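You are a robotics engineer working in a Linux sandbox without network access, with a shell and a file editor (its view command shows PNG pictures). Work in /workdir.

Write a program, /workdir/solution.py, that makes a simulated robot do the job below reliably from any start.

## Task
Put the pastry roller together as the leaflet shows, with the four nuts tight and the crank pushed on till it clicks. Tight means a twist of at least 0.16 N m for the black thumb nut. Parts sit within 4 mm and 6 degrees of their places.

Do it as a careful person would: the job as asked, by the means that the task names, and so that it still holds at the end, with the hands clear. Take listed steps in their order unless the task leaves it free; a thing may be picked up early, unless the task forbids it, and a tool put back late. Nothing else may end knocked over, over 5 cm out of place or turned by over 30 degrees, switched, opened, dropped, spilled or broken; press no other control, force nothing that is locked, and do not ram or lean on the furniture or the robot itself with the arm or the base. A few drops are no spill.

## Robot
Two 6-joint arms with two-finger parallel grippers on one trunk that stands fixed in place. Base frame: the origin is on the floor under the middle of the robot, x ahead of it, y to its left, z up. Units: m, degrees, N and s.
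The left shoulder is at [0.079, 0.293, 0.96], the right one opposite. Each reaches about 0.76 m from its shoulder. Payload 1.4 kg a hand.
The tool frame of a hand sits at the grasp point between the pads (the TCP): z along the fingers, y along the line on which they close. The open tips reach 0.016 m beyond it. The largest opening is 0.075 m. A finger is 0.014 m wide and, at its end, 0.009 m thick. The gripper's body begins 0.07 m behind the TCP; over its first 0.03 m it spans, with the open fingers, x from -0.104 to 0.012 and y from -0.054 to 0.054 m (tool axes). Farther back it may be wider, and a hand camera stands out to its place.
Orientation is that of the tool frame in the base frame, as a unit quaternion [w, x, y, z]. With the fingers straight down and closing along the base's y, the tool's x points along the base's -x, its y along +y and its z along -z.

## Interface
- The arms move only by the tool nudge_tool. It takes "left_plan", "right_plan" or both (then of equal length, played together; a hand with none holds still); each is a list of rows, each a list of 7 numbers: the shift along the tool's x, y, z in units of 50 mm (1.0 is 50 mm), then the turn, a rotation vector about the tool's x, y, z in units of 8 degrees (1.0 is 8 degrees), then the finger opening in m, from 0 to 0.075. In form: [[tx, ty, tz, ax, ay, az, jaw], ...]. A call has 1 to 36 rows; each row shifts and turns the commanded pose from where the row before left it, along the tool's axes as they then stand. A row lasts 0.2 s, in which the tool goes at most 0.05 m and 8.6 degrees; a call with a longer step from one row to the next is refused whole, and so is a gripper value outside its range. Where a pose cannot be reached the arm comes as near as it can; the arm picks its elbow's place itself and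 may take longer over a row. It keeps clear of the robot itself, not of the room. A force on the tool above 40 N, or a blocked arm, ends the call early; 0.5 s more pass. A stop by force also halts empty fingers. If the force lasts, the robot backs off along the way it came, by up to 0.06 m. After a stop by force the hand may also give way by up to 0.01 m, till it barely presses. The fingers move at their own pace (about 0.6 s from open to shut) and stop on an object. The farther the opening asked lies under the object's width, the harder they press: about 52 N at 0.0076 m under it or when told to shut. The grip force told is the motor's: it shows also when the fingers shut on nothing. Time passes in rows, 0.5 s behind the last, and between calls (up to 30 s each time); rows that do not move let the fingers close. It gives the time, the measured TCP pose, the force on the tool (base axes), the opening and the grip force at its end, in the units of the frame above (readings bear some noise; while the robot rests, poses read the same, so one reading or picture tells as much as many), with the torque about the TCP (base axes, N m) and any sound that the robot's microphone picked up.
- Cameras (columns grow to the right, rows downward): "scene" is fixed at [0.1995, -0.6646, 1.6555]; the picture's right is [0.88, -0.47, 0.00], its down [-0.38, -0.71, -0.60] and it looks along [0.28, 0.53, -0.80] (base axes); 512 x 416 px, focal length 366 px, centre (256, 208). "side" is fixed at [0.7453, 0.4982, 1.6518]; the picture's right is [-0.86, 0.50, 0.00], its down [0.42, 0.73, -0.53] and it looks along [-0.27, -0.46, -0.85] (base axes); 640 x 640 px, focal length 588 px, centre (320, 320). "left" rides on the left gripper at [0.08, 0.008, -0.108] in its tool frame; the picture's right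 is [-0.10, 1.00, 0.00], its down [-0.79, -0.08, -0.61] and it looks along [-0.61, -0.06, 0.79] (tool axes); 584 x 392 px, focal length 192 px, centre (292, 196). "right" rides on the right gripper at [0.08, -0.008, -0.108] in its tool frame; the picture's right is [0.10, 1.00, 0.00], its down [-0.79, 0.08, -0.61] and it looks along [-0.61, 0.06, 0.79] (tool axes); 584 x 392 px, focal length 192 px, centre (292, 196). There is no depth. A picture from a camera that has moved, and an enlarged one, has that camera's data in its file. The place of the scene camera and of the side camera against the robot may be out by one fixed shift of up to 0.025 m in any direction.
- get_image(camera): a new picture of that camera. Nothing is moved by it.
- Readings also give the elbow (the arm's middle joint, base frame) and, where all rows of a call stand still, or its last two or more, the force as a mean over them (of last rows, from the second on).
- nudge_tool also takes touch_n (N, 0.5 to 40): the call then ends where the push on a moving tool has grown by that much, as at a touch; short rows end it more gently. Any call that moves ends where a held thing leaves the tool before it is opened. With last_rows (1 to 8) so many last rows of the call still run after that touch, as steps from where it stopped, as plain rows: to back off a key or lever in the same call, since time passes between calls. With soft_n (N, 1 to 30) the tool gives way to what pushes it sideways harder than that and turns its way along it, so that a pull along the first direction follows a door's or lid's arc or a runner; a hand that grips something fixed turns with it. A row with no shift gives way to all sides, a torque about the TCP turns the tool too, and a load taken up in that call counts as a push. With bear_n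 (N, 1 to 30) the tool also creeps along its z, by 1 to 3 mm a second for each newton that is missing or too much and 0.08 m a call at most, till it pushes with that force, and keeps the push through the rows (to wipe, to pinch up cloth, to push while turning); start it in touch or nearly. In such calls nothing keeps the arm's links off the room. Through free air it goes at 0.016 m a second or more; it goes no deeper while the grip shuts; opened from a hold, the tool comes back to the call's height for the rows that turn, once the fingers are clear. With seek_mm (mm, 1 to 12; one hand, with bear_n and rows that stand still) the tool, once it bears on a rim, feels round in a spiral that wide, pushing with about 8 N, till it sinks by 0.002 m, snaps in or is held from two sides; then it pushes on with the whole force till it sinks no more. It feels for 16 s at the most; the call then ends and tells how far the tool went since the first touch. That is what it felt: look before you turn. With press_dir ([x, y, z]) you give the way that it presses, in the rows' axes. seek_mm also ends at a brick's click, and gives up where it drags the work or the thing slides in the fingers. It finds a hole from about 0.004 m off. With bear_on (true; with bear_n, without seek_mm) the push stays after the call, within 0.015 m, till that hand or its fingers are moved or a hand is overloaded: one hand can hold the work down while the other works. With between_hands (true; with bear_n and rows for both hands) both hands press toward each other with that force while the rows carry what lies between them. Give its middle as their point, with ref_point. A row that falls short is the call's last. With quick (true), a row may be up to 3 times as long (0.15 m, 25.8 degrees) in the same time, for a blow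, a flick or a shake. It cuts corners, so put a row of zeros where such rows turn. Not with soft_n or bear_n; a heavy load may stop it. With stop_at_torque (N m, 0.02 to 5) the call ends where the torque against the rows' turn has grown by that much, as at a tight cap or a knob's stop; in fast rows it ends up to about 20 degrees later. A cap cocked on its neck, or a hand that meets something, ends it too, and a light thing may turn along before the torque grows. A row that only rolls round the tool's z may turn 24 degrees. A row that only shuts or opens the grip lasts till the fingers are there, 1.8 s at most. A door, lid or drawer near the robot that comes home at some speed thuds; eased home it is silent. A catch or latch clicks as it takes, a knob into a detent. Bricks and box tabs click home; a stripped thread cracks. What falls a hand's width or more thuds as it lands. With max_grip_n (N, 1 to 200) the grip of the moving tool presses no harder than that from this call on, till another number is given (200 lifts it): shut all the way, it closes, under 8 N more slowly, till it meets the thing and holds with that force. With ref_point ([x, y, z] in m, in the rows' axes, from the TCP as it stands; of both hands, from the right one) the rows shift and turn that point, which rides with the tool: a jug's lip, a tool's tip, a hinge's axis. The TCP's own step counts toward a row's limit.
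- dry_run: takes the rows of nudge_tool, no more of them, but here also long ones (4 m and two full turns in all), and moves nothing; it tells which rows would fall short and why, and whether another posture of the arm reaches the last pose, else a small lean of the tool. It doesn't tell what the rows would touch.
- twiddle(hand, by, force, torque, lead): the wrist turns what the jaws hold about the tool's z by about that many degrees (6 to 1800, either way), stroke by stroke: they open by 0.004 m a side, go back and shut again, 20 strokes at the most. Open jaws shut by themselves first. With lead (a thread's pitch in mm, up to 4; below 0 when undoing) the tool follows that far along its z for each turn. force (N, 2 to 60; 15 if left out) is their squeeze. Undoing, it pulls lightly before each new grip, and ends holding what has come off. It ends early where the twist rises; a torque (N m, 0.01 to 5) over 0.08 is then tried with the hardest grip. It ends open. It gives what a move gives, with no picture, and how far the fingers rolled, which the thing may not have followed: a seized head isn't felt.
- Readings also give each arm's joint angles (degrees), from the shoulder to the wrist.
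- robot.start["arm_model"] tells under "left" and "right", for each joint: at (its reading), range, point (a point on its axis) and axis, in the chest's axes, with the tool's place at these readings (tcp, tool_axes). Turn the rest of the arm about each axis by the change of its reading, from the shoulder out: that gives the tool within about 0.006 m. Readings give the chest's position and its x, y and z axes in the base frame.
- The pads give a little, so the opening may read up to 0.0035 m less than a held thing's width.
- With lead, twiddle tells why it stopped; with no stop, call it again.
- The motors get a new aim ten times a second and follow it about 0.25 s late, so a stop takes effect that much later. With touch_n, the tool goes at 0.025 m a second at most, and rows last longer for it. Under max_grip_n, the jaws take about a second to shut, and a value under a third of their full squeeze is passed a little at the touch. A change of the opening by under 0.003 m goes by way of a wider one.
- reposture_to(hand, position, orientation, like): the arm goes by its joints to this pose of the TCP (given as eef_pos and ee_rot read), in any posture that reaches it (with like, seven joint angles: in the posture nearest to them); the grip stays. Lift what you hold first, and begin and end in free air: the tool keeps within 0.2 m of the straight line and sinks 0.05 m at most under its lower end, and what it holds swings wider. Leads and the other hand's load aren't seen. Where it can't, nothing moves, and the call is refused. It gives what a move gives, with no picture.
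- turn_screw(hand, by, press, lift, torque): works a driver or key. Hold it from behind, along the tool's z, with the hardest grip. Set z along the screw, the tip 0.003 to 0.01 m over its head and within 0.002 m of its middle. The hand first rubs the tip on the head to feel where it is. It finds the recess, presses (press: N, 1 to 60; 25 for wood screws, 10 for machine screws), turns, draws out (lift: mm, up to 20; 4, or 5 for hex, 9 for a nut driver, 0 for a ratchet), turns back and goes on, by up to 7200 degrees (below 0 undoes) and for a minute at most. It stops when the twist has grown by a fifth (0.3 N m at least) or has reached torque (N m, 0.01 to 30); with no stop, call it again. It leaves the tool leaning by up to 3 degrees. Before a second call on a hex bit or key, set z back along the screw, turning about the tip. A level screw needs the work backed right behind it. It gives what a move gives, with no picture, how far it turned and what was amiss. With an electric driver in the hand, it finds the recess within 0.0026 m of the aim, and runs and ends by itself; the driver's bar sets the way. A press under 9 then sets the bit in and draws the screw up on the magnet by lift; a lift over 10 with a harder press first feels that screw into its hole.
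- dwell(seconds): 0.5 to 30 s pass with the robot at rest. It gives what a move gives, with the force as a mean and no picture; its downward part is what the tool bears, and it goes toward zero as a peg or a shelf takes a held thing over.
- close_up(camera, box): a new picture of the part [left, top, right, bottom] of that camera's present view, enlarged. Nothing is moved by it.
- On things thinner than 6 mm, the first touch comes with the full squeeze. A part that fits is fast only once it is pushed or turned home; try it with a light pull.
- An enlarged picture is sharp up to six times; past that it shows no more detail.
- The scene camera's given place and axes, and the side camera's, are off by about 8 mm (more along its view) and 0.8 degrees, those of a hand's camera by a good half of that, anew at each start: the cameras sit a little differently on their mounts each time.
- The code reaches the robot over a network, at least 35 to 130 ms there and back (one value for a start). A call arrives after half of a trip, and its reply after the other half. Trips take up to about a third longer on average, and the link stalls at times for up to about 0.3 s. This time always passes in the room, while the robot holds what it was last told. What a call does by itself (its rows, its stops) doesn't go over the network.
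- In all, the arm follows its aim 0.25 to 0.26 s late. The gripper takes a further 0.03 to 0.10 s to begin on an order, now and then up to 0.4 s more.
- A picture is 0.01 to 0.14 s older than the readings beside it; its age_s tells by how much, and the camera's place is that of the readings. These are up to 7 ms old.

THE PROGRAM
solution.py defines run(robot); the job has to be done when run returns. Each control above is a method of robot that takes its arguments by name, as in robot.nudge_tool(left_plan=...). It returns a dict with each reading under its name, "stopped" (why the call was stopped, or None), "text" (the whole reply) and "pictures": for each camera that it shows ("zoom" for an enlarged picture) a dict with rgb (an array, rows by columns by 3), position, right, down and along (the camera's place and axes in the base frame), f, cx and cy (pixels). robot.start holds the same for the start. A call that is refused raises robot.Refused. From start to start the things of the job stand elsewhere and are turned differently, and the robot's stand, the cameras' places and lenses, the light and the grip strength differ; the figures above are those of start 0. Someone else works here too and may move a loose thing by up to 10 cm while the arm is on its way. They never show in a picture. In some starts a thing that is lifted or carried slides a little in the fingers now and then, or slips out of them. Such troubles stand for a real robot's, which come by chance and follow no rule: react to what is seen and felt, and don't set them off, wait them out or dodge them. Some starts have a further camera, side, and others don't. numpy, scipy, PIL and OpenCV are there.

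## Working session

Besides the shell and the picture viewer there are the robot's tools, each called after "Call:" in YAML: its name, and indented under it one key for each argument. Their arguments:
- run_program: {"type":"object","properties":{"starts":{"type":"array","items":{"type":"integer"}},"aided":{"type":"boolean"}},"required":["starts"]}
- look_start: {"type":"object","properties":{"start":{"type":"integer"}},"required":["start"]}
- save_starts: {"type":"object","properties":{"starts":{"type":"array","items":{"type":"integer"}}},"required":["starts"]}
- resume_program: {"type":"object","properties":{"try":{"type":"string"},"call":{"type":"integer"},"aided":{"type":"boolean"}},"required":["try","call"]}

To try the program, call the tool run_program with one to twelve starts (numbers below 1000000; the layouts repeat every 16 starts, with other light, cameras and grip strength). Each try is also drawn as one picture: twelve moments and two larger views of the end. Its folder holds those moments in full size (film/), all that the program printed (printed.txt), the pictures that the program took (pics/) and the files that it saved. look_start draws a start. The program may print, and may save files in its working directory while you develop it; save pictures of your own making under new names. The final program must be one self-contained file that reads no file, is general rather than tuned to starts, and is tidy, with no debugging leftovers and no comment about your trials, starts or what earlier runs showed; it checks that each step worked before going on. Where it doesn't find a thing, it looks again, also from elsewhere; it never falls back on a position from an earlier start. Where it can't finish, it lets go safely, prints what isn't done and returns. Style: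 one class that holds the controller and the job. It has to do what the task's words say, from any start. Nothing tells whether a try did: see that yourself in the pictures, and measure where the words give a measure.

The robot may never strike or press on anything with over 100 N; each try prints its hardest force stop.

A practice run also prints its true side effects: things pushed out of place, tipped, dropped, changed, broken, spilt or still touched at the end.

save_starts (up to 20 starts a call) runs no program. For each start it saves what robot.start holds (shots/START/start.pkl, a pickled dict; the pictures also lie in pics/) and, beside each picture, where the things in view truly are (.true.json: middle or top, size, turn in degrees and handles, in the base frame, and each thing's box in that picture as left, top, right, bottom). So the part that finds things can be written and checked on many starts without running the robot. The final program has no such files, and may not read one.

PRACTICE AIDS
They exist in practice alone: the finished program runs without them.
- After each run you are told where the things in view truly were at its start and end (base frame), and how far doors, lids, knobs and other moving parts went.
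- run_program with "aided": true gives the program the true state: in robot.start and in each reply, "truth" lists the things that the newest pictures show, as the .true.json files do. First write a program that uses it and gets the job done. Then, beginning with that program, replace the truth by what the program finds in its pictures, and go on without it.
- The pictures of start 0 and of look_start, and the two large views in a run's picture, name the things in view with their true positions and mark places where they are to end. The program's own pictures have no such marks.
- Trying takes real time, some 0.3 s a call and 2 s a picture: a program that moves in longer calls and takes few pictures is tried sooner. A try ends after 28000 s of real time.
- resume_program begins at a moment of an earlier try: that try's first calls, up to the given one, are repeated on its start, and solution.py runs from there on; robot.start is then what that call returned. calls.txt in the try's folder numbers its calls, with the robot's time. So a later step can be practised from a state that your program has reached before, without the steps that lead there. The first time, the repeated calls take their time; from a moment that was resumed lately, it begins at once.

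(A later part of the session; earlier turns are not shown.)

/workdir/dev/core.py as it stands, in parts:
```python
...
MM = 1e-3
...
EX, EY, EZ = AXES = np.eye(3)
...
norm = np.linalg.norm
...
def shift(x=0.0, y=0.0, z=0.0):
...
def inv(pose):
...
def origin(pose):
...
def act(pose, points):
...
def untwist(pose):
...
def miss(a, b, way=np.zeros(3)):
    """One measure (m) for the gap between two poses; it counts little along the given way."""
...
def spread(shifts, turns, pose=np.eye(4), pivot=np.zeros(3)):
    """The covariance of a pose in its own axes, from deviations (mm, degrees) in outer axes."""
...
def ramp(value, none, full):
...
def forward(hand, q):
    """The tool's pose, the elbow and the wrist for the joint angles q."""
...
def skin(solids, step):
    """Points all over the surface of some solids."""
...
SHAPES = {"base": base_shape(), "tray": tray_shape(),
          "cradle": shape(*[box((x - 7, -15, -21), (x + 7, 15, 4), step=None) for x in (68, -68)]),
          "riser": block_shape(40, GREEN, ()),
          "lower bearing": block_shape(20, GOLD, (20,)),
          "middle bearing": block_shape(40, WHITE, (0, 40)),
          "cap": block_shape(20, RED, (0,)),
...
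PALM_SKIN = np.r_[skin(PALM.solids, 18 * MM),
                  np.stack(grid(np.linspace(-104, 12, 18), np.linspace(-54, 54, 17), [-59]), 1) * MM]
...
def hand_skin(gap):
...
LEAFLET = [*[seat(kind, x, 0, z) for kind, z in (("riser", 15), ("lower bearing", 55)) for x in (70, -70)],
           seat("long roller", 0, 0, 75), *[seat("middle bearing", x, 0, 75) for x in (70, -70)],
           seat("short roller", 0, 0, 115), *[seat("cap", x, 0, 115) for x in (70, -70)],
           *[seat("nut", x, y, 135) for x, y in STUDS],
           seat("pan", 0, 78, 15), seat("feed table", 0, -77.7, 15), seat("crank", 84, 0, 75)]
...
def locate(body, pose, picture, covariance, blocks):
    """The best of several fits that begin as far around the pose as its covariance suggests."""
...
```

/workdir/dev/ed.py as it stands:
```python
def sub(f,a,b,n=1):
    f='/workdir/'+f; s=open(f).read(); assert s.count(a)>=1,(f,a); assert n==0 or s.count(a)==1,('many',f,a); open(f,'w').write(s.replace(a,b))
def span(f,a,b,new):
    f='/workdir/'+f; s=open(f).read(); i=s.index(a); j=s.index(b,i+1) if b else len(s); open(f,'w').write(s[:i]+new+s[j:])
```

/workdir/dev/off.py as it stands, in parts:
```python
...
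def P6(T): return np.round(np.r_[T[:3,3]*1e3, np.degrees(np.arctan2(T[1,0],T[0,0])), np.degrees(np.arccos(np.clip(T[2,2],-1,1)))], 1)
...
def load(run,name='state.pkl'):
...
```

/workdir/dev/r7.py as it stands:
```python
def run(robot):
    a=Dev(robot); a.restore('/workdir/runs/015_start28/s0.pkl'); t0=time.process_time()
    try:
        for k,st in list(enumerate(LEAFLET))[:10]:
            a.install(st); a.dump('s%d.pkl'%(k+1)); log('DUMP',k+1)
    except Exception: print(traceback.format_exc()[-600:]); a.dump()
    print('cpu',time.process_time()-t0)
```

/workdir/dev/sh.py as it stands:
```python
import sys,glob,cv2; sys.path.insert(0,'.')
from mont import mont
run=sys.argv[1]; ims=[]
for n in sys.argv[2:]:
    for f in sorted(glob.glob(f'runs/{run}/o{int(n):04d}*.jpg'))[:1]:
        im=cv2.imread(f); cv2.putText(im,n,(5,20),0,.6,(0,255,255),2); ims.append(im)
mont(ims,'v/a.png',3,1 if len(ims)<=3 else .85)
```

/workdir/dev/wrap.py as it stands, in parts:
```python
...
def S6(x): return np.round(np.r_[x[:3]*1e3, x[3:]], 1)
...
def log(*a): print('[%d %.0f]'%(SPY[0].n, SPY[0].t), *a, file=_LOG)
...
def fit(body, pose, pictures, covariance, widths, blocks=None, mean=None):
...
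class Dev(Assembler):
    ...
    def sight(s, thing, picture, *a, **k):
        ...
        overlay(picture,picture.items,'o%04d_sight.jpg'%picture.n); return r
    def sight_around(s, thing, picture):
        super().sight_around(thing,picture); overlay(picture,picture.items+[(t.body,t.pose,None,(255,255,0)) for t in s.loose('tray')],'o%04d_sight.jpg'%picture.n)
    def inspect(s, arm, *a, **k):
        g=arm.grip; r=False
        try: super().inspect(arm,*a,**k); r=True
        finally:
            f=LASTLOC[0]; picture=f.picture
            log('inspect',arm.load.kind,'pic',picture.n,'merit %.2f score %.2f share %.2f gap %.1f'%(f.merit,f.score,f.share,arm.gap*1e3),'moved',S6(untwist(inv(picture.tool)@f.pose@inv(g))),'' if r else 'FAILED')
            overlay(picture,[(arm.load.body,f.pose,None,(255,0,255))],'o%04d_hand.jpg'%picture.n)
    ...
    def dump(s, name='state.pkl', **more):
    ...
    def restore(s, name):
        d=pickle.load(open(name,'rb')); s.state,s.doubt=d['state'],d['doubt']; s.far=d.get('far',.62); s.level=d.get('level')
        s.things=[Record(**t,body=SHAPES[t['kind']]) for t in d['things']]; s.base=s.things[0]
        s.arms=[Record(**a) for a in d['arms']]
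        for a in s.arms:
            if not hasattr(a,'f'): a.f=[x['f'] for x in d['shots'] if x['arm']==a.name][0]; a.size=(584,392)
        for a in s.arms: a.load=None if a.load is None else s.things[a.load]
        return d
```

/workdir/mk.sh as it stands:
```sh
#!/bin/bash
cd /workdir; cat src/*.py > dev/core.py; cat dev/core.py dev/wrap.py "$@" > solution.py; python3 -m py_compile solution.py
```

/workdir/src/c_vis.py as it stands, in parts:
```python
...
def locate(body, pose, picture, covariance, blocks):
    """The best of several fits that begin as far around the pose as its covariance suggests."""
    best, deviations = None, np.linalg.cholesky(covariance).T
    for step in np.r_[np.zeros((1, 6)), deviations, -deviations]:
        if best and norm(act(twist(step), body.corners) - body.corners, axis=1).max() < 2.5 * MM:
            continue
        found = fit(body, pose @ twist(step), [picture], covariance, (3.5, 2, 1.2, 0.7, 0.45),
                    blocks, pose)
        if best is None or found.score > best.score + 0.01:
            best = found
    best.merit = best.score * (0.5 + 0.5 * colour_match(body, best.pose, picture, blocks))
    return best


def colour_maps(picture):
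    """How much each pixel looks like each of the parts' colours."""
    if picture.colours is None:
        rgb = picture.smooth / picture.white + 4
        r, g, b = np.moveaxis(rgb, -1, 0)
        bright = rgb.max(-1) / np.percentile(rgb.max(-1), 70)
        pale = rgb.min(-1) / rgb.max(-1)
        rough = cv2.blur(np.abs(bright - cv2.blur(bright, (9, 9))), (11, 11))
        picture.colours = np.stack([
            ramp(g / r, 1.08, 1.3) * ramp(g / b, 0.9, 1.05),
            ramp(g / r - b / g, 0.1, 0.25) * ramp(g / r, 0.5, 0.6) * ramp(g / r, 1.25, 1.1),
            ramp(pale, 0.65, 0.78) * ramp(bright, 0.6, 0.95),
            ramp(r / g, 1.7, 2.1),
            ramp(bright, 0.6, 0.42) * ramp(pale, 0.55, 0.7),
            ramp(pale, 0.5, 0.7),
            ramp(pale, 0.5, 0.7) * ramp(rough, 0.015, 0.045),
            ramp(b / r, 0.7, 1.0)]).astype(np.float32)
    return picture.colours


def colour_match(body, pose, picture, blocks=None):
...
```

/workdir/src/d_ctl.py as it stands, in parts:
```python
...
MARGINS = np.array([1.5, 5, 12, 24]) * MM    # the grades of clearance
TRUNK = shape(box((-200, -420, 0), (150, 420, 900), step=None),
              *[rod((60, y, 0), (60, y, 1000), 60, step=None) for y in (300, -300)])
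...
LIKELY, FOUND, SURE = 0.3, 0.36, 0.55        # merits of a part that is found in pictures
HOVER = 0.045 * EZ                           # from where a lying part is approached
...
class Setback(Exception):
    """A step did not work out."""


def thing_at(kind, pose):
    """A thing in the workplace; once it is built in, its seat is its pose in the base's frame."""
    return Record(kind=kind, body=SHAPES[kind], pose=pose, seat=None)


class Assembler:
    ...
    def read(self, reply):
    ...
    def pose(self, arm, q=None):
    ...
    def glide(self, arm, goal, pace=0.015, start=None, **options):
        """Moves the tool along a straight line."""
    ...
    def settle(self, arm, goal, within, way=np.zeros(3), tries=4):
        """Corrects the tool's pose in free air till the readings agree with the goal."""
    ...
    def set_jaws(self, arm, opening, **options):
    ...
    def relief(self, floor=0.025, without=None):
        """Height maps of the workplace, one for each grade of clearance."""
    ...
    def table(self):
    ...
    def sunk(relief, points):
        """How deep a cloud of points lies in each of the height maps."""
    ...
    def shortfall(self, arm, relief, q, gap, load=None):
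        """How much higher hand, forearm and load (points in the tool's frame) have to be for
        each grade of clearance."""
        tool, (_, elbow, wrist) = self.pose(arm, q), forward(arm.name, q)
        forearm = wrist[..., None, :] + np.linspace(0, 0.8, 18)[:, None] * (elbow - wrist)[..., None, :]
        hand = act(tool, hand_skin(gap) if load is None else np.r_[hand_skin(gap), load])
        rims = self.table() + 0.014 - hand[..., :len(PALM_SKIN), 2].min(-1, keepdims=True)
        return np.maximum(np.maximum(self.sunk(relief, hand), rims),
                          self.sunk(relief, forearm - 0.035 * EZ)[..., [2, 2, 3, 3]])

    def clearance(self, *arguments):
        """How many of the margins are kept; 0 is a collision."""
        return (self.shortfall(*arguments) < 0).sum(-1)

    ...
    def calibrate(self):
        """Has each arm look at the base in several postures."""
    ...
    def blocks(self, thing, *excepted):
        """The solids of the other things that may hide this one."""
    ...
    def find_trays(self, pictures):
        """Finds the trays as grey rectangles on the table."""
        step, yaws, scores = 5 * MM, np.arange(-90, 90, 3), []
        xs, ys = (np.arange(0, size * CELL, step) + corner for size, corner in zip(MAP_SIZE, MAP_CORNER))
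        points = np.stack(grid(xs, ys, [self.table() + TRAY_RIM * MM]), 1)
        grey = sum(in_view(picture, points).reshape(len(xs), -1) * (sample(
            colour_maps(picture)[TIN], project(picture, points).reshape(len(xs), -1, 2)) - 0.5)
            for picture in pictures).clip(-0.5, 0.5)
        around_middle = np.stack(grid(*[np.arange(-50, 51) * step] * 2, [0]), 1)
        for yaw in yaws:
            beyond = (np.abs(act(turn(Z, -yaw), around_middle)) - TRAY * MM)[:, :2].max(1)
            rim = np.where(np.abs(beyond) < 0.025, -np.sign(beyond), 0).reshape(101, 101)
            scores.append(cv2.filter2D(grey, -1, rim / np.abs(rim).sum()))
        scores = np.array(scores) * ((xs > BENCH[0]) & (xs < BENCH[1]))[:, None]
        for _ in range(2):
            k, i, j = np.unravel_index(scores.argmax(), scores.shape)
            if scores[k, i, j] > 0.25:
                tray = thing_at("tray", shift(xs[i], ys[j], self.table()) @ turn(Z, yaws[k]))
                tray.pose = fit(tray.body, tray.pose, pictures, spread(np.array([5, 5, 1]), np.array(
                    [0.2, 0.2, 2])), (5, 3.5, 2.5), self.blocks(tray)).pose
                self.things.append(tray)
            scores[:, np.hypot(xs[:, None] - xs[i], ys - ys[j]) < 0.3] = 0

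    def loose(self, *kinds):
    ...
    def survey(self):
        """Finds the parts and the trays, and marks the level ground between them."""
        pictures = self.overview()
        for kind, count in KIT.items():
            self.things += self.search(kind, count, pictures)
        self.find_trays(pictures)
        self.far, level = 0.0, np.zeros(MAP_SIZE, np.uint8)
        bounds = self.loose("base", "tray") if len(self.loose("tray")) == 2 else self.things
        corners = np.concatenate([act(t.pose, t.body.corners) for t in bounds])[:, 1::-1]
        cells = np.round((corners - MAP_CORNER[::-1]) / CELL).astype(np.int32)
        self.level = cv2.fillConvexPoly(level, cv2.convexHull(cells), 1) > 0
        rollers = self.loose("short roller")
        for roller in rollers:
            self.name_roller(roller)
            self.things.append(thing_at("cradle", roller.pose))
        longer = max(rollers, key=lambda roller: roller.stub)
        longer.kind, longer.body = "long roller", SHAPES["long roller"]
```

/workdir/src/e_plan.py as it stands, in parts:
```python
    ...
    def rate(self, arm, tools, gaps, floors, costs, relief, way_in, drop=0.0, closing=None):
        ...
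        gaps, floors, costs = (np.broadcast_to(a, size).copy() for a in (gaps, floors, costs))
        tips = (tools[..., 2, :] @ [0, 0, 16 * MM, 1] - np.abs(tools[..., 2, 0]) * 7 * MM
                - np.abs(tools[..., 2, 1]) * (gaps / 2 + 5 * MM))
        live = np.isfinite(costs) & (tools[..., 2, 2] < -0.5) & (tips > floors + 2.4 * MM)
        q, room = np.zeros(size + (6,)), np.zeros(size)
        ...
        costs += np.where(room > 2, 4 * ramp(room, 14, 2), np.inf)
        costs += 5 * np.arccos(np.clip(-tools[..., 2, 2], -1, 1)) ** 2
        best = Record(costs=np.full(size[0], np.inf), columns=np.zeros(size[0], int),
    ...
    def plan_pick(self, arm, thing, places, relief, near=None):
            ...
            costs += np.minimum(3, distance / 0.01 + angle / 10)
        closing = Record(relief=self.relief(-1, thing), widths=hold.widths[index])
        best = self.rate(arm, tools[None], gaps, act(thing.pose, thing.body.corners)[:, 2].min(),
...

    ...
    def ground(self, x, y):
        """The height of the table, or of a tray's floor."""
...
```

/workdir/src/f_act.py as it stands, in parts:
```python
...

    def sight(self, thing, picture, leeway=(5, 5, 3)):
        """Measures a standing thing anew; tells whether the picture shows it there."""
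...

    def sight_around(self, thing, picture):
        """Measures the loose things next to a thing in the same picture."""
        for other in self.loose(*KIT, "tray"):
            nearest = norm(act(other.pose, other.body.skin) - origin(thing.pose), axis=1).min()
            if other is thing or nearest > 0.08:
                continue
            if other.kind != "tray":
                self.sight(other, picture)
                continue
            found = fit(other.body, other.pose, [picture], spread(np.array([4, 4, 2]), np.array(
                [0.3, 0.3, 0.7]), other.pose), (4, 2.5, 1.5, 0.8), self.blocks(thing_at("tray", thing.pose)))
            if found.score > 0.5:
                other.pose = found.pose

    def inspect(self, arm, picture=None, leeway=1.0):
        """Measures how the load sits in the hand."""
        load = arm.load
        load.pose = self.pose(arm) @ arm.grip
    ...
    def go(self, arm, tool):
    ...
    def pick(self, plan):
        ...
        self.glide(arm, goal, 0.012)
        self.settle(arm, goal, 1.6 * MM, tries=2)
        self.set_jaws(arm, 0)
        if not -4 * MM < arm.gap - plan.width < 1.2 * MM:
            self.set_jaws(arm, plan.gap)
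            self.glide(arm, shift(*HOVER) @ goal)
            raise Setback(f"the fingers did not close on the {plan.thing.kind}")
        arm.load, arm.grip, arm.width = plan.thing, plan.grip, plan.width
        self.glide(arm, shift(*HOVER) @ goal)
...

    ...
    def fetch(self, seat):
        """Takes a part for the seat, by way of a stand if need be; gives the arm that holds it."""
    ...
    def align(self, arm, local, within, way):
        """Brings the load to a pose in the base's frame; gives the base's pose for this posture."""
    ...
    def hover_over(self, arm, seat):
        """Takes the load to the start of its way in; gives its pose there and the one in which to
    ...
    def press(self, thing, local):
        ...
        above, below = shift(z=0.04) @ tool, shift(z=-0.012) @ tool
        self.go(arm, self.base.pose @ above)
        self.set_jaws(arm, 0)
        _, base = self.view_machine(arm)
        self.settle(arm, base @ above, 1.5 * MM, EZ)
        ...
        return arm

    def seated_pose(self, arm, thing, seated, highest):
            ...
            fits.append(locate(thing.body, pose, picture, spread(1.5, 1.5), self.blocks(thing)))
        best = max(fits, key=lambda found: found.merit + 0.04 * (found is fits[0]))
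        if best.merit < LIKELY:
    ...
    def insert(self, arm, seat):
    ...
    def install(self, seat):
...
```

```bash
cd /workdir && cat > /tmp/e.py <<'EOF'
import sys; sys.path.insert(0,'/workdir/dev')
from ed import *
sub('src/d_ctl.py','(150, 420, 900)','(140, 420, 880)')
sub('src/d_ctl.py','KIT = {','''# The robot itself keeps these balls around its hand (x, y, z, radius) off a box around its trunk.
GUARD_BALLS = np.array([(-24, 0, -26, 69), (-42, 0, -83, 87), (-29, 0, -156, 99)]) * MM
GUARD_BOX = np.array([0.16, 0.43, 0.858])
KIT = {''')
span('src/d_ctl.py','        tool, (_, elbow, wrist)','    def clearance','''        read, elbow, wrist = forward(arm.name, q)
        forearm = wrist[..., None, :] + np.linspace(0, 0.8, 18)[:, None] * (elbow - wrist)[..., None, :]
        hand = act(self.pose(arm, q), hand_skin(gap) if load is None else np.r_[hand_skin(gap), load])
        rims = self.table() + 0.014 - hand[..., :len(PALM_SKIN), 2].min(-1, keepdims=True)
        outside = norm((np.abs(act(read, GUARD_BALLS[:, :3])) - GUARD_BOX).clip(0), axis=-1)
        barred = (outside < GUARD_BALLS[:, 3]).any(-1, keepdims=True)
        return np.maximum(np.maximum(self.sunk(relief, hand), np.where(barred, 0.1, rims)),
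                          self.sunk(relief, forearm - 0.035 * EZ)[..., [2, 2, 3, 3]])

''')
sub('src/c_vis.py','ramp(bright, 0.6, 0.42)','ramp(bright, 0.7, 0.45)')
sub('src/c_vis.py','best.score * (0.5 + 0.5 * colour_match(body, best.pose','best.score * (0.65 + 0.35 * colour_match(body, best.pose')
sub('src/f_act.py','0.04 * (found is fits[0])','0.12 * (found is fits[0])')
sub('src/f_act.py','''        self.go(arm, self.base.pose @ above)
        self.set_jaws(arm, 0)
''','''        self.set_jaws(arm, 0)
        self.go(arm, self.base.pose @ above)
''')
sub('dev/r7.py','015_start28/s0','018_start28/s3'); sub('dev/r7.py','[:10]','[3:10]')
EOF
python3 /tmp/e.py && ./mk.sh dev/r7.py
```

```text
(no output)
```

Call:
resume_program:
  try: "018_start28"
  call: 142

```text
start 28: the program ran to its end; ended at 318 s after 30 calls; force stops 1, the hardest at 47 N; side effects: pr lower1 is still touched; picture: runs/020_start28/film.png
truly, at the start (base frame, m): pastry roller base middle [0.314, -0.067, 0.812], turned 80.0 degrees; riser block middle [0.341, 0.169, 0.764], turned 53.0 degrees; riser block middle [0.235, 0.353, 0.764], turned -105.0 degrees; lower bearing middle [0.34, 0.235, 0.754], turned -90.0 degrees; lower bearing middle [0.206, 0.097, 0.75], turned -121.0 degrees; middle bearing middle [0.246, 0.163, 0.764], turned 73.0 degrees; middle bearing middle [0.308, 0.493, 0.76], turned -109.0 degrees; bearing cap middle [0.454, 0.384, 0.754], turned -89.0 degrees; bearing cap middle [0.541, -0.02, 0.75], turned 15.0 degrees; long drive roller middle [0.236, -0.367, 0.767], turned 180.0 degrees; short top roller middle [0.311, -0.358, 0.767], turned 180.0 degrees; feed table middle [0.508, -0.275, 0.789], turned 3.0 degrees; flour pan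 middle [0.39, -0.305, 0.757], turned -90.0 degrees; black thumb nut middle [0.435, 0.337, 0.753], turned -102.0 degrees; black thumb nut middle [0.282, 0.292, 0.753], turned -168.0 degrees; black thumb nut middle [0.224, 0.423, 0.749], turned 77.0 degrees
truly, at the end (base frame, m): pastry roller base middle [0.316, -0.049, 0.812], turned 72.0 degrees; riser block middle [0.337, 0.018, 0.776], turned 73.0 degrees; riser block middle [0.291, -0.175, 0.751], turned -116.0 degrees; lower bearing middle [0.319, -0.035, 0.766], turned 82.0 degrees; lower bearing middle [0.302, -0.13, 0.898], turned -100.0 degrees; middle bearing middle [0.246, 0.163, 0.764], turned 73.0 degrees; middle bearing middle [0.308, 0.493, 0.76], turned -109.0 degrees; bearing cap middle [0.454, 0.384, 0.754], turned -89.0 degrees; bearing cap middle [0.541, -0.02, 0.75], turned 15.0 degrees; long drive roller middle [0.236, -0.367, 0.767], turned 180.0 degrees; short top roller middle [0.311, -0.358, 0.767], turned 180.0 degrees; feed table middle [0.508, -0.275, 0.789], turned 3.0 degrees; flour pan middle [0.39, -0.305, 0.757], turned -90.0 degrees; black thumb nut middle [0.435, 0.337, 0.753], turned -102.0 degrees; black thumb nut middle [0.282, 0.292, 0.753], turned -168.0 degrees; black thumb nut middle [0.224, 0.423, 0.749], turned 77.0 degrees
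n
    a.install(st); a.dump('s%d.pkl'%(k+1)); log('DUMP',k+1)
    ~~~~~~~~~^^^^
  File "solution.py", line 1598, in install
    self.insert(self.fetch(seat), seat)
    ~~~~~~~~~~~^^^^^^^^^^^^^^^^^^^^^^^^
  File "solution.py", line 1578, in insert
    base = self.align(arm, above, (1 if seat.kind in BLOCKS else 1.7) * MM, seat.way_in)
  File "solution.py", line 1524, in align
    _, base = self.view_machine(arm)
              ~~~~~~~~~~~~~~~~~^^^^^
  File "solution.py", line 1518, in view_machine
    raise Setback("the base is not where it was")
<run_path>.Setback: the base is not where it was

cpu 13.777107791
```

```bash
cd /workdir; grep -E "PICK|SEATED|PRESS|STOP|NOTE|FAIL|DUMP" runs/020_start28/log.txt | cut -c1-170
```

```text
[4 273] PICK lower bearing left cost 16.1 skew 15 gap 40 tool [229.7  95.7 757.9 173.9 157.5] grip [ -0.  -31.4  20.3]
[21 305] PICK lower bearing right cost 3.5 skew 0 gap 42 tool [308.4  88.6 763.5 179.8 179.1] grip [ 0.   0.  24.5]
[30 318] base right pic 30 score 0.18 share 0.84 innov [ 0.5 -0.2 -1.1 -0.   0.2 -0.1] -> [312.42 -61.35 738.22  80.95] FAILED
```

```bash
cd /workdir && sed -n '60,66p;138,146p' runs/018_start28/calls.txt; echo; sed -n '60,66p;138,146p' runs/020_start28/calls.txt; wc -l runs/0{18,20}_start28/calls.txt; diff <(head -142 runs/018_start28/calls.txt) <(head -142 runs/020_start28/calls.txt) | head
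```

```text
60 114.0 s close_up
61 115.8 s nudge_tool
62 115.1 s close_up
63 118.0 s nudge_tool
64 120.9 s nudge_tool
65 124.8 s nudge_tool
66 125.0 s close_up
138 254.5 s nudge_tool
139 256.6 s nudge_tool
140 257.9 s nudge_tool
141 259.9 s nudge_tool
142 260.1 s close_up
143 265.8 s nudge_tool
144 270.4 s nudge_tool

60 114.0 s close_up
61 115.8 s nudge_tool
62 115.1 s close_up
63 118.0 s nudge_tool
64 120.9 s nudge_tool
65 124.8 s nudge_tool
66 124.9 s close_up
138 253.1 s nudge_tool
139 255.3 s nudge_tool
140 257.9 s nudge_tool
141 260.0 s nudge_tool
142 260.1 s close_up
143 268.6 s nudge_tool
144 269.9 s nudge_tool
145 273.4 s nudge_tool
146 273.8 s close_up
 144 runs/018_start28/calls.txt
 172 runs/020_start28/calls.txt
 316 total
66,139c66,139
< 66 125.0 s close_up
< 67 126.6 s nudge_tool
< 68 127.9 s nudge_tool
< 69 129.3 s nudge_tool
< 70 131.0 s nudge_tool
< 71 131.2 s close_up
< 72 134.6 s nudge_tool
< 73 134.7 s close_up
< 74 135.7 s nudge_tool
```

View /workdir/runs/020_start28/film.png

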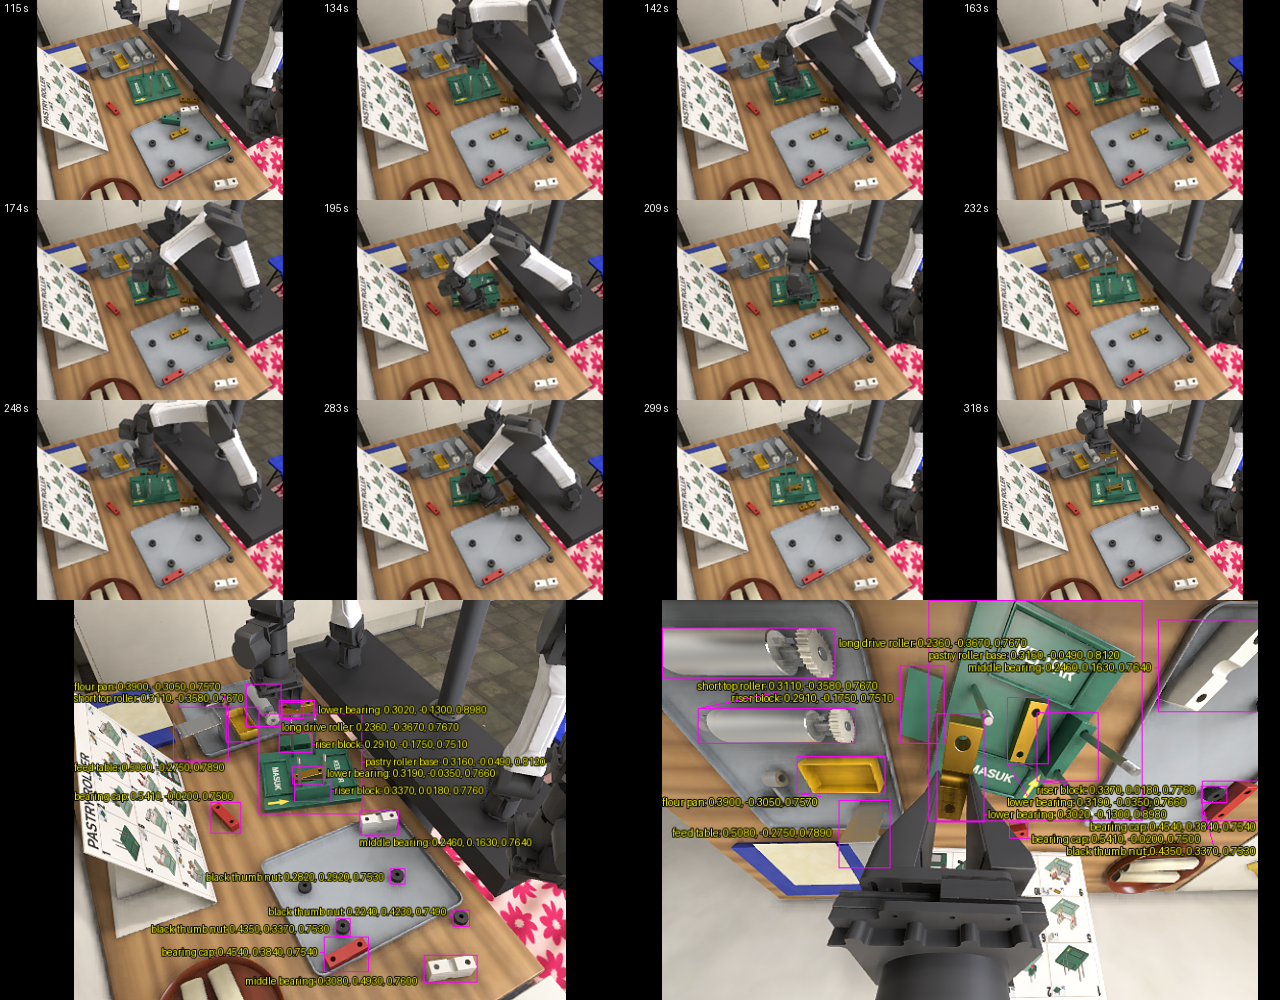

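```bash
cd /workdir && sed -i 's/018_start28\/s3/015_start28\/s0/; s/\[3:10\]/[:10]/' dev/r7.py && ./mk.sh dev/r7.py
```

```text
(no output)
```

Call:
resume_program:
  try: "015_start28"
  call: 62

```text
start 28: the program ran to its end; ended at 454 s after 197 calls; force stops 0; side effects: none; picture: runs/021_start28/film.png
truly, at the start (base frame, m): pastry roller base middle [0.314, -0.067, 0.812], turned 80.0 degrees; riser block middle [0.341, 0.169, 0.764], turned 53.0 degrees; riser block middle [0.235, 0.353, 0.764], turned -105.0 degrees; lower bearing middle [0.34, 0.235, 0.754], turned -90.0 degrees; lower bearing middle [0.206, 0.097, 0.75], turned -121.0 degrees; middle bearing middle [0.246, 0.163, 0.764], turned 73.0 degrees; middle bearing middle [0.308, 0.493, 0.76], turned -109.0 degrees; bearing cap middle [0.454, 0.384, 0.754], turned -89.0 degrees; bearing cap middle [0.541, -0.02, 0.75], turned 15.0 degrees; long drive roller middle [0.236, -0.367, 0.767], turned 180.0 degrees; short top roller middle [0.311, -0.358, 0.767], turned 180.0 degrees; feed table middle [0.508, -0.275, 0.789], turned 3.0 degrees; flour pan middle [0.39, -0.305, 0.757], turned -90.0 degrees; black thumb nut middle [0.435, 0.337, 0.753], turned -102.0 degrees; black thumb nut middle [0.282, 0.292, 0.753], turned -168.0 degrees; black thumb nut middle [0.224, 0.423, 0.749], turned 77.0 degrees
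truly, at the end (base frame, m): pastry roller base middle [0.314, -0.067, 0.812], turned 80.0 degrees; riser block middle [0.325, 0.002, 0.776], turned 80.0 degrees; riser block middle [0.302, -0.136, 0.776], turned -100.0 degrees; lower bearing middle [0.326, 0.002, 0.806], turned -100.0 degrees; lower bearing middle [0.302, -0.136, 0.806], turned -100.0 degrees; middle bearing middle [0.302, -0.137, 0.836], turned -100.0 degrees; middle bearing middle [0.326, 0.001, 0.836], turned -100.0 degrees; bearing cap middle [0.454, 0.385, 0.754], turned -90.0 degrees; bearing cap middle [0.541, -0.02, 0.75], turned 15.0 degrees; long drive roller middle [0.313, -0.066, 0.816], turned -10.0 degrees; short top roller middle [0.313, -0.073, 0.856], turned -10.0 degrees; feed table middle [0.508, -0.275, 0.789], turned 3.0 degrees; flour pan middle [0.39, -0.305, 0.757], turned -90.0 degrees; black thumb nut middle [0.435, 0.335, 0.753], turned -102.0 degrees; black thumb nut middle [0.282, 0.291, 0.753], turned -168.0 degrees; black thumb nut middle [0.224, 0.423, 0.749], turned 77.0 degrees
~^^^^^^
  File "solution.py", line 1661, in pick
    log('PICK',plan.thing.kind,plan.arm.name,'cost %.1f skew %d gap %.0f'%(plan.cost,plan.skew,plan.gap*1e3),'tool',P6(plan.tool),'grip',S6(untwist(inv(plan.grip)))[:3]); super().pick(plan)
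                                                                                                                                                                           ~~~~~~~~~~~~^^^^^^
  File "solution.py", line 1474, in pick
    raise Setback(f"the fingers did not close on the {plan.thing.kind}")
<run_path>.Setback: the fingers did not close on the cap

cpu 38.818972957999996
```

```bash
cd /workdir; grep -E "PICK|SEATED|PRESS|STOP|NOTE|FAIL|DUMP" runs/021_start28/log.txt | cut -c1-170
```

```text
[4 124] PICK riser left cost 7.5 skew 0 gap 42 tool [335.2 174.7 786.  143.5 179. ] grip [ 0.   0.  44.5]
[19 144] SEATED riser [-0.1 -0.7 -1.1 -1.7 -0.4 -0.4] drop 31 merits [0.58 0.58 0.63 0.6  0.5  0.37]
[19 144] DUMP 1
[22 153] PICK riser left cost 11.5 skew 0 gap 42 tool [228.7 358.7 783.6 166.2 172.1] grip [-0.  -1.2 40.9]
[36 181] PICK riser right cost 6.8 skew 0 gap 42 tool [311.9  88.1 785.  165.  179.6] grip [ 0.   0.  44.5]
[53 204] SEATED riser [ 0.2  0.3  0.5 -0.2  0.   0.1] drop 32 merits [0.81 0.79 0.68 0.57 0.45 0.37]
[53 204] DUMP 2
[57 213] PICK lower bearing left cost 3.7 skew 0 gap 42 tool [ 335.9  241.1  765.2 -179.4  179.5] grip [ 0.   0.  24.5]
[77 236] SEATED lower bearing [-0.   0.1  0.8 -0.2  0.6 -0.3] drop 11 merits [0.7  0.64 0.6 ]
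[77 236] DUMP 3
[80 248] PICK lower bearing left cost 18.2 skew 30 gap 49 tool [ 228.1   89.   761.8 -179.6  165. ] grip [ -0.  -30.3  24.2]
[94 276] PICK lower bearing right cost 3.5 skew 0 gap 42 tool [306.8  92.2 763.3 178.6 179. ] grip [ 0.   0.  24.5]
[110 297] SEATED lower bearing [ 0.4  0.2 -0.1 -0.7  0.   0. ] drop 11 merits [0.86 0.83 0.67]
[110 297] DUMP 4
[113 304] PICK long roller right cost 1.8 skew 0 gap 59 tool [ 240.2 -342.9  775.9   92.7  162. ] grip [-20.3   1.1   8.6]
[128 328] SEATED long roller [-2.4  0.4  0.9  0.  -1.1 -0.1] drop -0 merits [0.6]
[128 328] DUMP 5
[132 340] PICK middle bearing left cost 2.0 skew 0 gap 42 tool [300.5 499.8 779.2 161.6 179.2] grip [ 0.  0. 41.]
[147 360] SEATED middle bearing [-0.4  0.6  2.  -0.1  0.1 -0.3] drop -0 merits [0.65]
[147 360] DUMP 6
[152 376] PICK middle bearing right cost 5.8 skew 0 gap 42 tool [270.2 159.9 786.  -16.1 172.7] grip [ -0.  -29.2  40.9]
[170 403] SEATED middle bearing [ 0.  -1.   2.1 -0.2  0.1  0. ] drop 1 merits [0.77]
[170 403] DUMP 7
[173 409] PICK short roller right cost 0.7 skew 0 gap 59 tool [ 314.  -341.6  777.4   90.6  179.2] grip [-18.   0.   9.]
[188 431] SEATED short roller [ 0.7  0.   0.6  0.  -0.6 -0. ] drop -0 merits [0.7]
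[188 431] DUMP 8
[192 442] PICK cap left cost 9.1 skew 8 gap 43 tool [ 448.9  391.5  767.4 -178.3  171.2] grip [ 0.   0.  24.5]
```

```bash
cd /workdir && tail -6 runs/021_start28/log.txt | cut -c1-170; python3 dev/sh.py 021_start28 192; cat > /tmp/t.py <<'EOF'
import sys; sys.path.insert(0,'/workdir/dev')
from off import *
s=load('021_start28'); tr=[t for t in s.things if t.kind=='tray']; cap=[t for t in s.things if t.kind=='cap']
for t in tr:
  print(P6(t.pose),[ (act(inv(t.pose)@c.pose,c.body.corners)*1e3).round(1)[[0,3,4,7]].tolist() for c in cap[:2]])
print([a.gap for a in s.arms])
EOF
python3 /tmp/t.py; tail -7 runs/021_start28/calls.txt
```

```text
[188 431] SEATED short roller [ 0.7  0.   0.6  0.  -0.6 -0. ] drop -0 merits [0.7]
[188 431] DUMP 8
[192 442] sight cap pic 192 merit 0.73 score 0.73 share 1.00 moved [-1.2 -0.   2.9  0.5  0.7  0.5] 
[192 442] sight nut pic 192 merit 0.56 score 0.56 share 1.00 moved [ 2.2 -2.9 -2.  -0.3 -0.2  0. ] 
[192 442] PICK cap left cost 9.1 skew 8 gap 43 tool [ 448.9  391.5  767.4 -178.3  171.2] grip [ 0.   0.  24.5]
[194 445]   settle 0 [ 0.5 -0.4  1.4  0.1 -0.  -0. ] -> [ 0.5 -0.4  1.4  0.1 -0.  -0. ]
[352.  272.8 735.7   1.    0.4] [[[184.7, -325.1, 4.8], [163.6, -248.1, 25.4], [206.0, -319.5, 5.4], [184.9, -242.5, 26.0]], [[139.4, 108.1, 8.4], [59.0, 106.7, 27.0], [139.1, 130.0, 8.7], [58.7, 128.7, 27.2]]]
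[ 360.9 -367.1  738.7    0.2    0.2] [[[183.1, 317.4, 0.2], [161.1, 394.0, 21.3], [204.2, 323.4, 0.7], [182.2, 400.0, 21.7]], [[131.8, 749.9, 5.9], [51.6, 747.4, 25.2], [131.2, 771.9, 6.3], [51.0, 769.4, 25.5]]]
[0.0432, 0.0478]
253 442.5 s nudge_tool
254 442.6 s close_up
255 444.2 s nudge_tool
256 445.4 s nudge_tool
257 451.5 s nudge_tool
258 452.7 s nudge_tool
259 454.4 s nudge_tool
```

View /workdir/v/a.png

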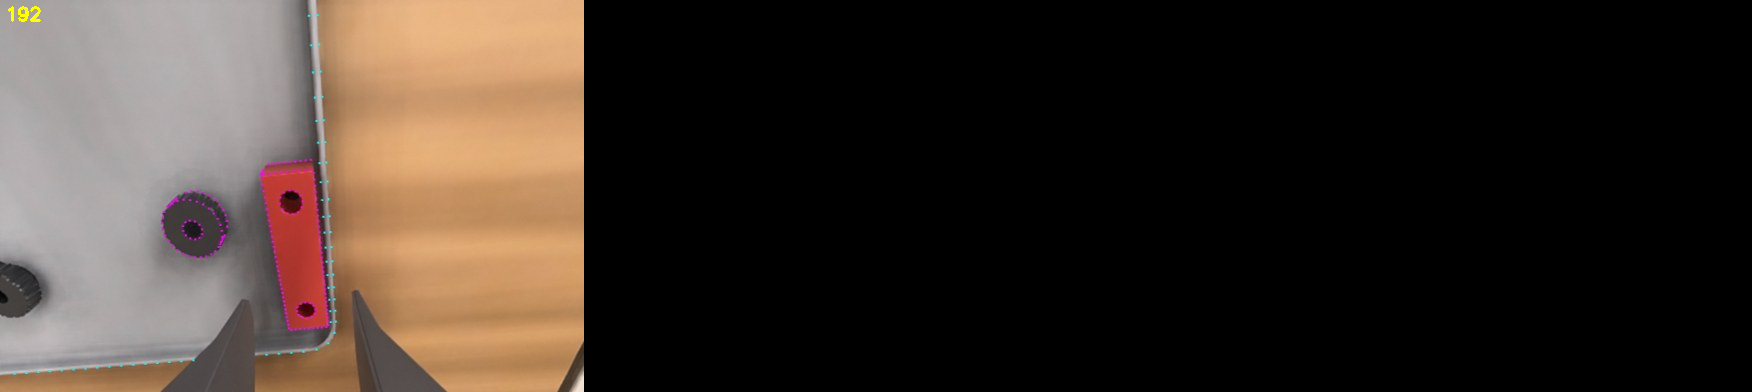

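```bash
cd /workdir && cat > /tmp/e.py <<'EOF'
import sys; sys.path.insert(0,'/workdir/dev')
from ed import *
sub('src/d_ctl.py','''    """A step did not work out."""
''','''    """A step did not work out; the thing, if one is named, has to be looked for anew."""

    def __init__(self, message, thing=None):
        super().__init__(message)
        self.thing = thing
''')
sub('src/d_ctl.py','pose=pose, seat=None)','pose=pose, seat=None, misses=0)')
sub('src/d_ctl.py','spread(np.array([5, 5, 1]), np.array(\n                    [0.2, 0.2, 2]))','spread(np.array([5, 5, 0.01]), np.array(\n                    [0.01, 0.01, 2]))')
sub('src/e_plan.py','Record(relief=self.relief(-1, thing), widths','Record(relief=self.relief(-1, thing) + 1.5 * MM * thing.misses, widths')
span('src/f_act.py','    def sight_around','    def inspect','''    def sight_around(self, thing, picture):
        """Measures the loose things next to a thing in the same picture."""
        foot = act(thing.pose, thing.body.corners)[:, 2].min() - self.ground(*thing.pose[:2, 3:])[0]
        for other in self.loose(*KIT, "long roller", "tray"):
            nearest = norm(act(other.pose, other.body.skin) - origin(thing.pose), axis=1).min()
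            if other is thing or nearest > 0.08:
                continue
            if other.kind != "tray":
                self.sight(other, picture)
                continue
            other.pose[2, 3] = self.table() + np.clip(foot, -3 * MM, 3 * MM)
            doubt = spread(np.array([4, 4, 0.01]), np.array([0.01, 0.01, 0.7]), other.pose)
            found = fit(other.body, other.pose, [picture], doubt, (4, 2.5, 1.5, 0.8), self.blocks(other))
            if found.score > 0.5:
                other.pose = found.pose

''')
sub('src/f_act.py','''            self.glide(arm, shift(*HOVER) @ goal)
            raise Setback(f"the fingers''','''            self.glide(arm, shift(*HOVER) @ goal)
            plan.thing.misses += 1
            raise Setback(f"the fingers''')
sub('dev/wrap.py',"s.things=[Record(**t,body=SHAPES[t['kind']]) for t in d['things']]; s.base","s.things=[Record(**{'misses':0,**t},body=SHAPES[t['kind']]) for t in d['things']]; s.base")
open('/workdir/dev/r7.py','w').write('''def run(robot):
    a=Dev(robot); a.restore('/workdir/runs/021_start28/s8.pkl'); t0=time.process_time()
    try:
        for k,st in list(enumerate(LEAFLET))[8:10]:
            for _ in range(3):
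                try: a.install(st); break
                except Setback as e: log('SETBACK',e)
            a.dump('s%d.pkl'%(k+1)); log('DUMP',k+1)
        st=LEAFLET[10]; arm=a.fetch(st); above,local=a.hover_over(arm,st); a.align(arm,above,1*MM,EZ); a.dump('nut.pkl',above=above,local=local); log('DUMP nut')
    except Exception: print(traceback.format_exc()[-600:]); a.dump()
    print('cpu',time.process_time()-t0)
''')
EOF
python3 /tmp/e.py && ./mk.sh dev/r7.py
```

```text
(no output)
```

Call:
resume_program:
  try: "021_start28"
  call: 250

```text
start 28: the program ran to its end; ended at 479 s after 57 calls; force stops 2, the hardest at 44 N; side effects: none; picture: runs/022_start28/film.png
truly, at the start (base frame, m): pastry roller base middle [0.314, -0.067, 0.812], turned 80.0 degrees; riser block middle [0.341, 0.169, 0.764], turned 53.0 degrees; riser block middle [0.235, 0.353, 0.764], turned -105.0 degrees; lower bearing middle [0.34, 0.235, 0.754], turned -90.0 degrees; lower bearing middle [0.206, 0.097, 0.75], turned -121.0 degrees; middle bearing middle [0.246, 0.163, 0.764], turned 73.0 degrees; middle bearing middle [0.308, 0.493, 0.76], turned -109.0 degrees; bearing cap middle [0.454, 0.384, 0.754], turned -89.0 degrees; bearing cap middle [0.541, -0.02, 0.75], turned 15.0 degrees; long drive roller middle [0.236, -0.367, 0.767], turned 180.0 degrees; short top roller middle [0.311, -0.358, 0.767], turned 180.0 degrees; feed table middle [0.508, -0.275, 0.789], turned 3.0 degrees; flour pan middle [0.39, -0.305, 0.757], turned -90.0 degrees; black thumb nut middle [0.435, 0.337, 0.753], turned -102.0 degrees; black thumb nut middle [0.282, 0.292, 0.753], turned -168.0 degrees; black thumb nut middle [0.224, 0.423, 0.749], turned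 77.0 degrees
truly, at the end (base frame, m): pastry roller base middle [0.314, -0.067, 0.812], turned 80.0 degrees; riser block middle [0.325, 0.002, 0.776], turned 80.0 degrees; riser block middle [0.302, -0.136, 0.776], turned -100.0 degrees; lower bearing middle [0.325, 0.001, 0.806], turned -100.0 degrees; lower bearing middle [0.284, -0.219, 0.75], turned 90.0 degrees; middle bearing middle [0.246, 0.163, 0.764], turned 73.0 degrees; middle bearing middle [0.325, 0.001, 0.836], turned -99.0 degrees; bearing cap middle [0.325, 0.001, 0.866], turned -99.0 degrees; bearing cap middle [0.301, -0.137, 0.806], turned 80.0 degrees; long drive roller middle [0.236, -0.367, 0.767], turned 180.0 degrees; short top roller middle [0.311, -0.358, 0.767], turned 180.0 degrees; feed table middle [0.508, -0.275, 0.789], turned 3.0 degrees; flour pan middle [0.39, -0.305, 0.757], turned -90.0 degrees; black thumb nut middle [0.435, 0.337, 0.753], turned -102.0 degrees; black thumb nut middle [0.282, 0.291, 0.753], turned -167.0 degrees; black thumb nut middle [0.224, 0.423, 0.749], turned 77.0 degrees
~^^^^^^
  File "solution.py", line 1668, in pick
    log('PICK',plan.thing.kind,plan.arm.name,'cost %.1f skew %d gap %.0f'%(plan.cost,plan.skew,plan.gap*1e3),'tool',P6(plan.tool),'grip',S6(untwist(inv(plan.grip)))[:3]); super().pick(plan)
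                                                                                                                                                                           ~~~~~~~~~~~~^^^^^^
  File "solution.py", line 1481, in pick
    raise Setback(f"the fingers did not close on the {plan.thing.kind}")
<run_path>.Setback: the fingers did not close on the nut

cpu 8.781534068
```

```bash
cd /workdir; grep -E "PICK|SEATED|PRESS|STOP|NOTE|FAIL|DUMP|SETB" runs/022_start28/log.txt | cut -c1-170
```

```text
[4 402] PICK cap left cost 9.1 skew 0 gap 42 tool [ 434.7  392.3  770.9 -178.2  179.2] grip [ 0. 14. 28.]
[21 424] SEATED cap [-0.6 -0.7 -0.9 -0.5  0.5  0.5] drop 17 merits [0.82 0.78 0.64 0.57]
[21 424] DUMP 9
[24 430] PICK cap left cost 9.6 skew 0 gap 42 tool [540.6  -9.8 765.2 105.6 150.2] grip [ 0.   4.5 23.3]
[39 448] SETBACK the cap is not on the base
[43 459] sight cap pic 43 merit 0.24 score 0.35 share 1.00 moved [-4.7  4.2 -3.9  0.3  0.2 -0.3] FAILED
[43 459] SETBACK the cap is not where it was
[46 462] sight cap pic 46 merit 0.30 score 0.43 share 1.00 moved [-2.8  3.4 -5.3 -0.1  0.1  0.1] FAILED
[46 462] SETBACK the cap is not where it was
[46 462] DUMP 10
[50 471] PICK nut left cost 1.9 skew 0 gap 48 tool [ 280.7  297.1  756.6 -179.6  179.9] grip [-0.   0.  20.5]
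[55 477]    STOPPED nudge_tool stopped in row 1 (left hand): the force on the tool passed its limit at 40 N (the readings are from after the stop); the commanded pose is 
```

```bash
cd /workdir && tail -5 runs/022_start28/log.txt | cut -c1-220; diff <(head -250 runs/021_start28/calls.txt) <(head -250 runs/022_start28/calls.txt) -y | sed -n '60,250p' | awk 'NR%12==0' | cut -c1-110; python3 dev/sh.py 022_start28 50
```

```text
[46 462] DUMP 10
[50 471] sight nut pic 50 merit 0.59 score 0.59 share 1.00 moved [ 3.4 -2.  -0.6  0.1 -0.5 -0. ] 
[50 471] PICK nut left cost 1.9 skew 0 gap 48 tool [ 280.7  297.1  756.6 -179.6  179.9] grip [-0.   0.  20.5]
[54 476]   settle 2 [-0.4  0.6 -3.8 -0.1  0.4  0.2] -> [-0.5  0.2 -3.2  0.1  0.2  0.1]
[55 477]    STOPPED nudge_tool stopped in row 1 (left hand): the force on the tool passed its limit at 40 N (the readings are from after the stop); the commanded pose is now the measured one
71 130.4 s close_up						71 130.4 s close_up
83 153.1 s nudge_tool					      |	83 152.8 s nudge_tool
95 171.4 s nudge_tool					      |	95 170.8 s nudge_tool
107 193.9 s nudge_tool					      |	107 193.0 s nudge_tool
119 213.3 s close_up					      |	119 212.1 s close_up
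131 226.9 s close_up					      |	131 225.4 s close_up
143 251.4 s nudge_tool					      |	143 249.7 s nudge_tool
155 276.4 s nudge_tool					      |	155 274.2 s nudge_tool
167 290.1 s close_up					      |	167 287.8 s close_up
179 309.4 s nudge_tool					      |	179 305.2 s nudge_tool
191 330.9 s nudge_tool					      |	191 319.4 s nudge_tool
203 352.9 s nudge_tool					      |	203 336.9 s nudge_tool
215 377.9 s nudge_tool					      |	215 356.1 s nudge_tool
227 395.6 s close_up					      |	227 367.4 s close_up
239 414.3 s nudge_tool					      |	239 383.1 s nudge_tool
```

View /workdir/v/a.png

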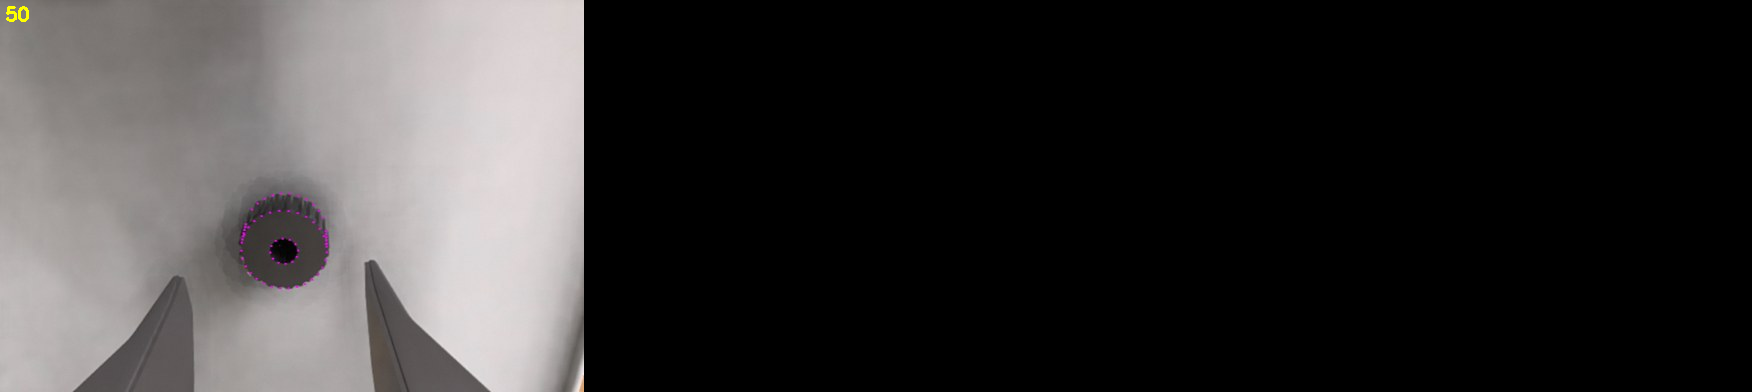

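```bash
cd /workdir && cat > /tmp/e.py <<'EOF'
import sys; sys.path.insert(0,'/workdir/dev')
from ed import *
span('src/f_act.py','    def sight(self','    def sight_around','''    def footing(self, thing):
        """How far a thing's lowest point is believed to be above the ground."""
        foot = act(thing.pose, thing.body.corners)[:, 2].min() - 2 * MM * ("roller" in thing.kind)
        return foot - self.ground(*thing.pose[:2, 3:])[0]

    def sight(self, thing, picture):
        """Measures a standing thing anew; tells whether the picture shows it there."""
        pose = shift(z=-self.footing(thing)) @ thing.pose
        doubt = spread(np.array([5, 5, 0.5]), np.array([1.5, 1.5, 3]), pose, thing.body.skin.mean(0))
        found = locate(thing.body, pose, picture, doubt, self.blocks(thing))
        if found.merit > FOUND and found.share > 0.25:
            thing.pose = found.pose
        return thing.pose is found.pose

''')
sub('src/f_act.py','''        foot = act(thing.pose, thing.body.corners)[:, 2].min() - self.ground(*thing.pose[:2, 3:])[0]
        for other''','''        for other''')
sub('src/f_act.py','np.clip(foot, -3','np.clip(self.footing(thing), -3')
sub('src/e_plan.py','''        costs += 5 * np.arccos''','''        costs += 3 * ramp(tips - floors, 7 * MM, 2.4 * MM)
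        costs += 5 * np.arccos''')
sub('src/f_act.py','''        self.settle(arm, goal, 1.6 * MM, tries=2)
        self.set_jaws(arm, 0)
        if not -4 * MM''','''        if miss(self.pose(arm), goal) < 6 * MM:
            self.settle(arm, goal, 1.6 * MM, tries=1)
            self.set_jaws(arm, 0)
        if not -4 * MM''')
sub('src/d_ctl.py','''        self.find_trays(pictures)
''','''        self.find_trays(pictures)
        for thing in self.loose(*KIT):
            thing.pose = shift(z=-self.footing(thing)) @ thing.pose
''')
open('/workdir/dev/r5.py','w').write('''def run(robot):
    a=Dev(robot); t0=time.process_time()
    try:
        a.calibrate(); a.survey()
        for t in a.things: log('thing',t.kind,P6(t.pose),'%.2f'%getattr(t,'merit',0),'%.2f'%getattr(t,'stub',0))
        a.dump('s0.pkl'); log('DUMP',0)
        for k,st in list(enumerate(LEAFLET))[:10]:
            for _ in range(3):
                try: a.install(st); break
                except Setback as e: log('SETBACK',e)
            a.dump('s%d.pkl'%(k+1)); log('DUMP',k+1)
        st=LEAFLET[10]; arm=a.fetch(st); above,local=a.hover_over(arm,st); base=a.align(arm,above,1*MM,EZ); a.dump('nut.pkl',above=above,local=local); log('DUMP nut')
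        z=lambda: 'nut at '+str(S6(untwist(inv(local)@inv(base)@a.pose(arm)@arm.grip)))+' F %s T %s'%(a.reply[arm.name+'_contact_force'],a.reply[arm.name+'_torque'])
        log('NUT',z())
        a.glide(arm,base@shift(z=.004)@local@inv(arm.grip),.005,free=False); log('NUT',z())
        for k in range(8):
            a.read(a.robot.twiddle(hand=arm.name,by=360,lead=1.25,torque=.25)); arm.aim=arm.q; log('NUT',z(),a.reply['text'][:300].replace('\\n',' '))
            if 'twist' in a.reply['text'][:300]: break
    except Exception: print(traceback.format_exc()[-600:]); a.dump()
    print('cpu',time.process_time()-t0)
''')
EOF
python3 /tmp/e.py && ./mk.sh dev/r5.py
```

```text
(no output)
```

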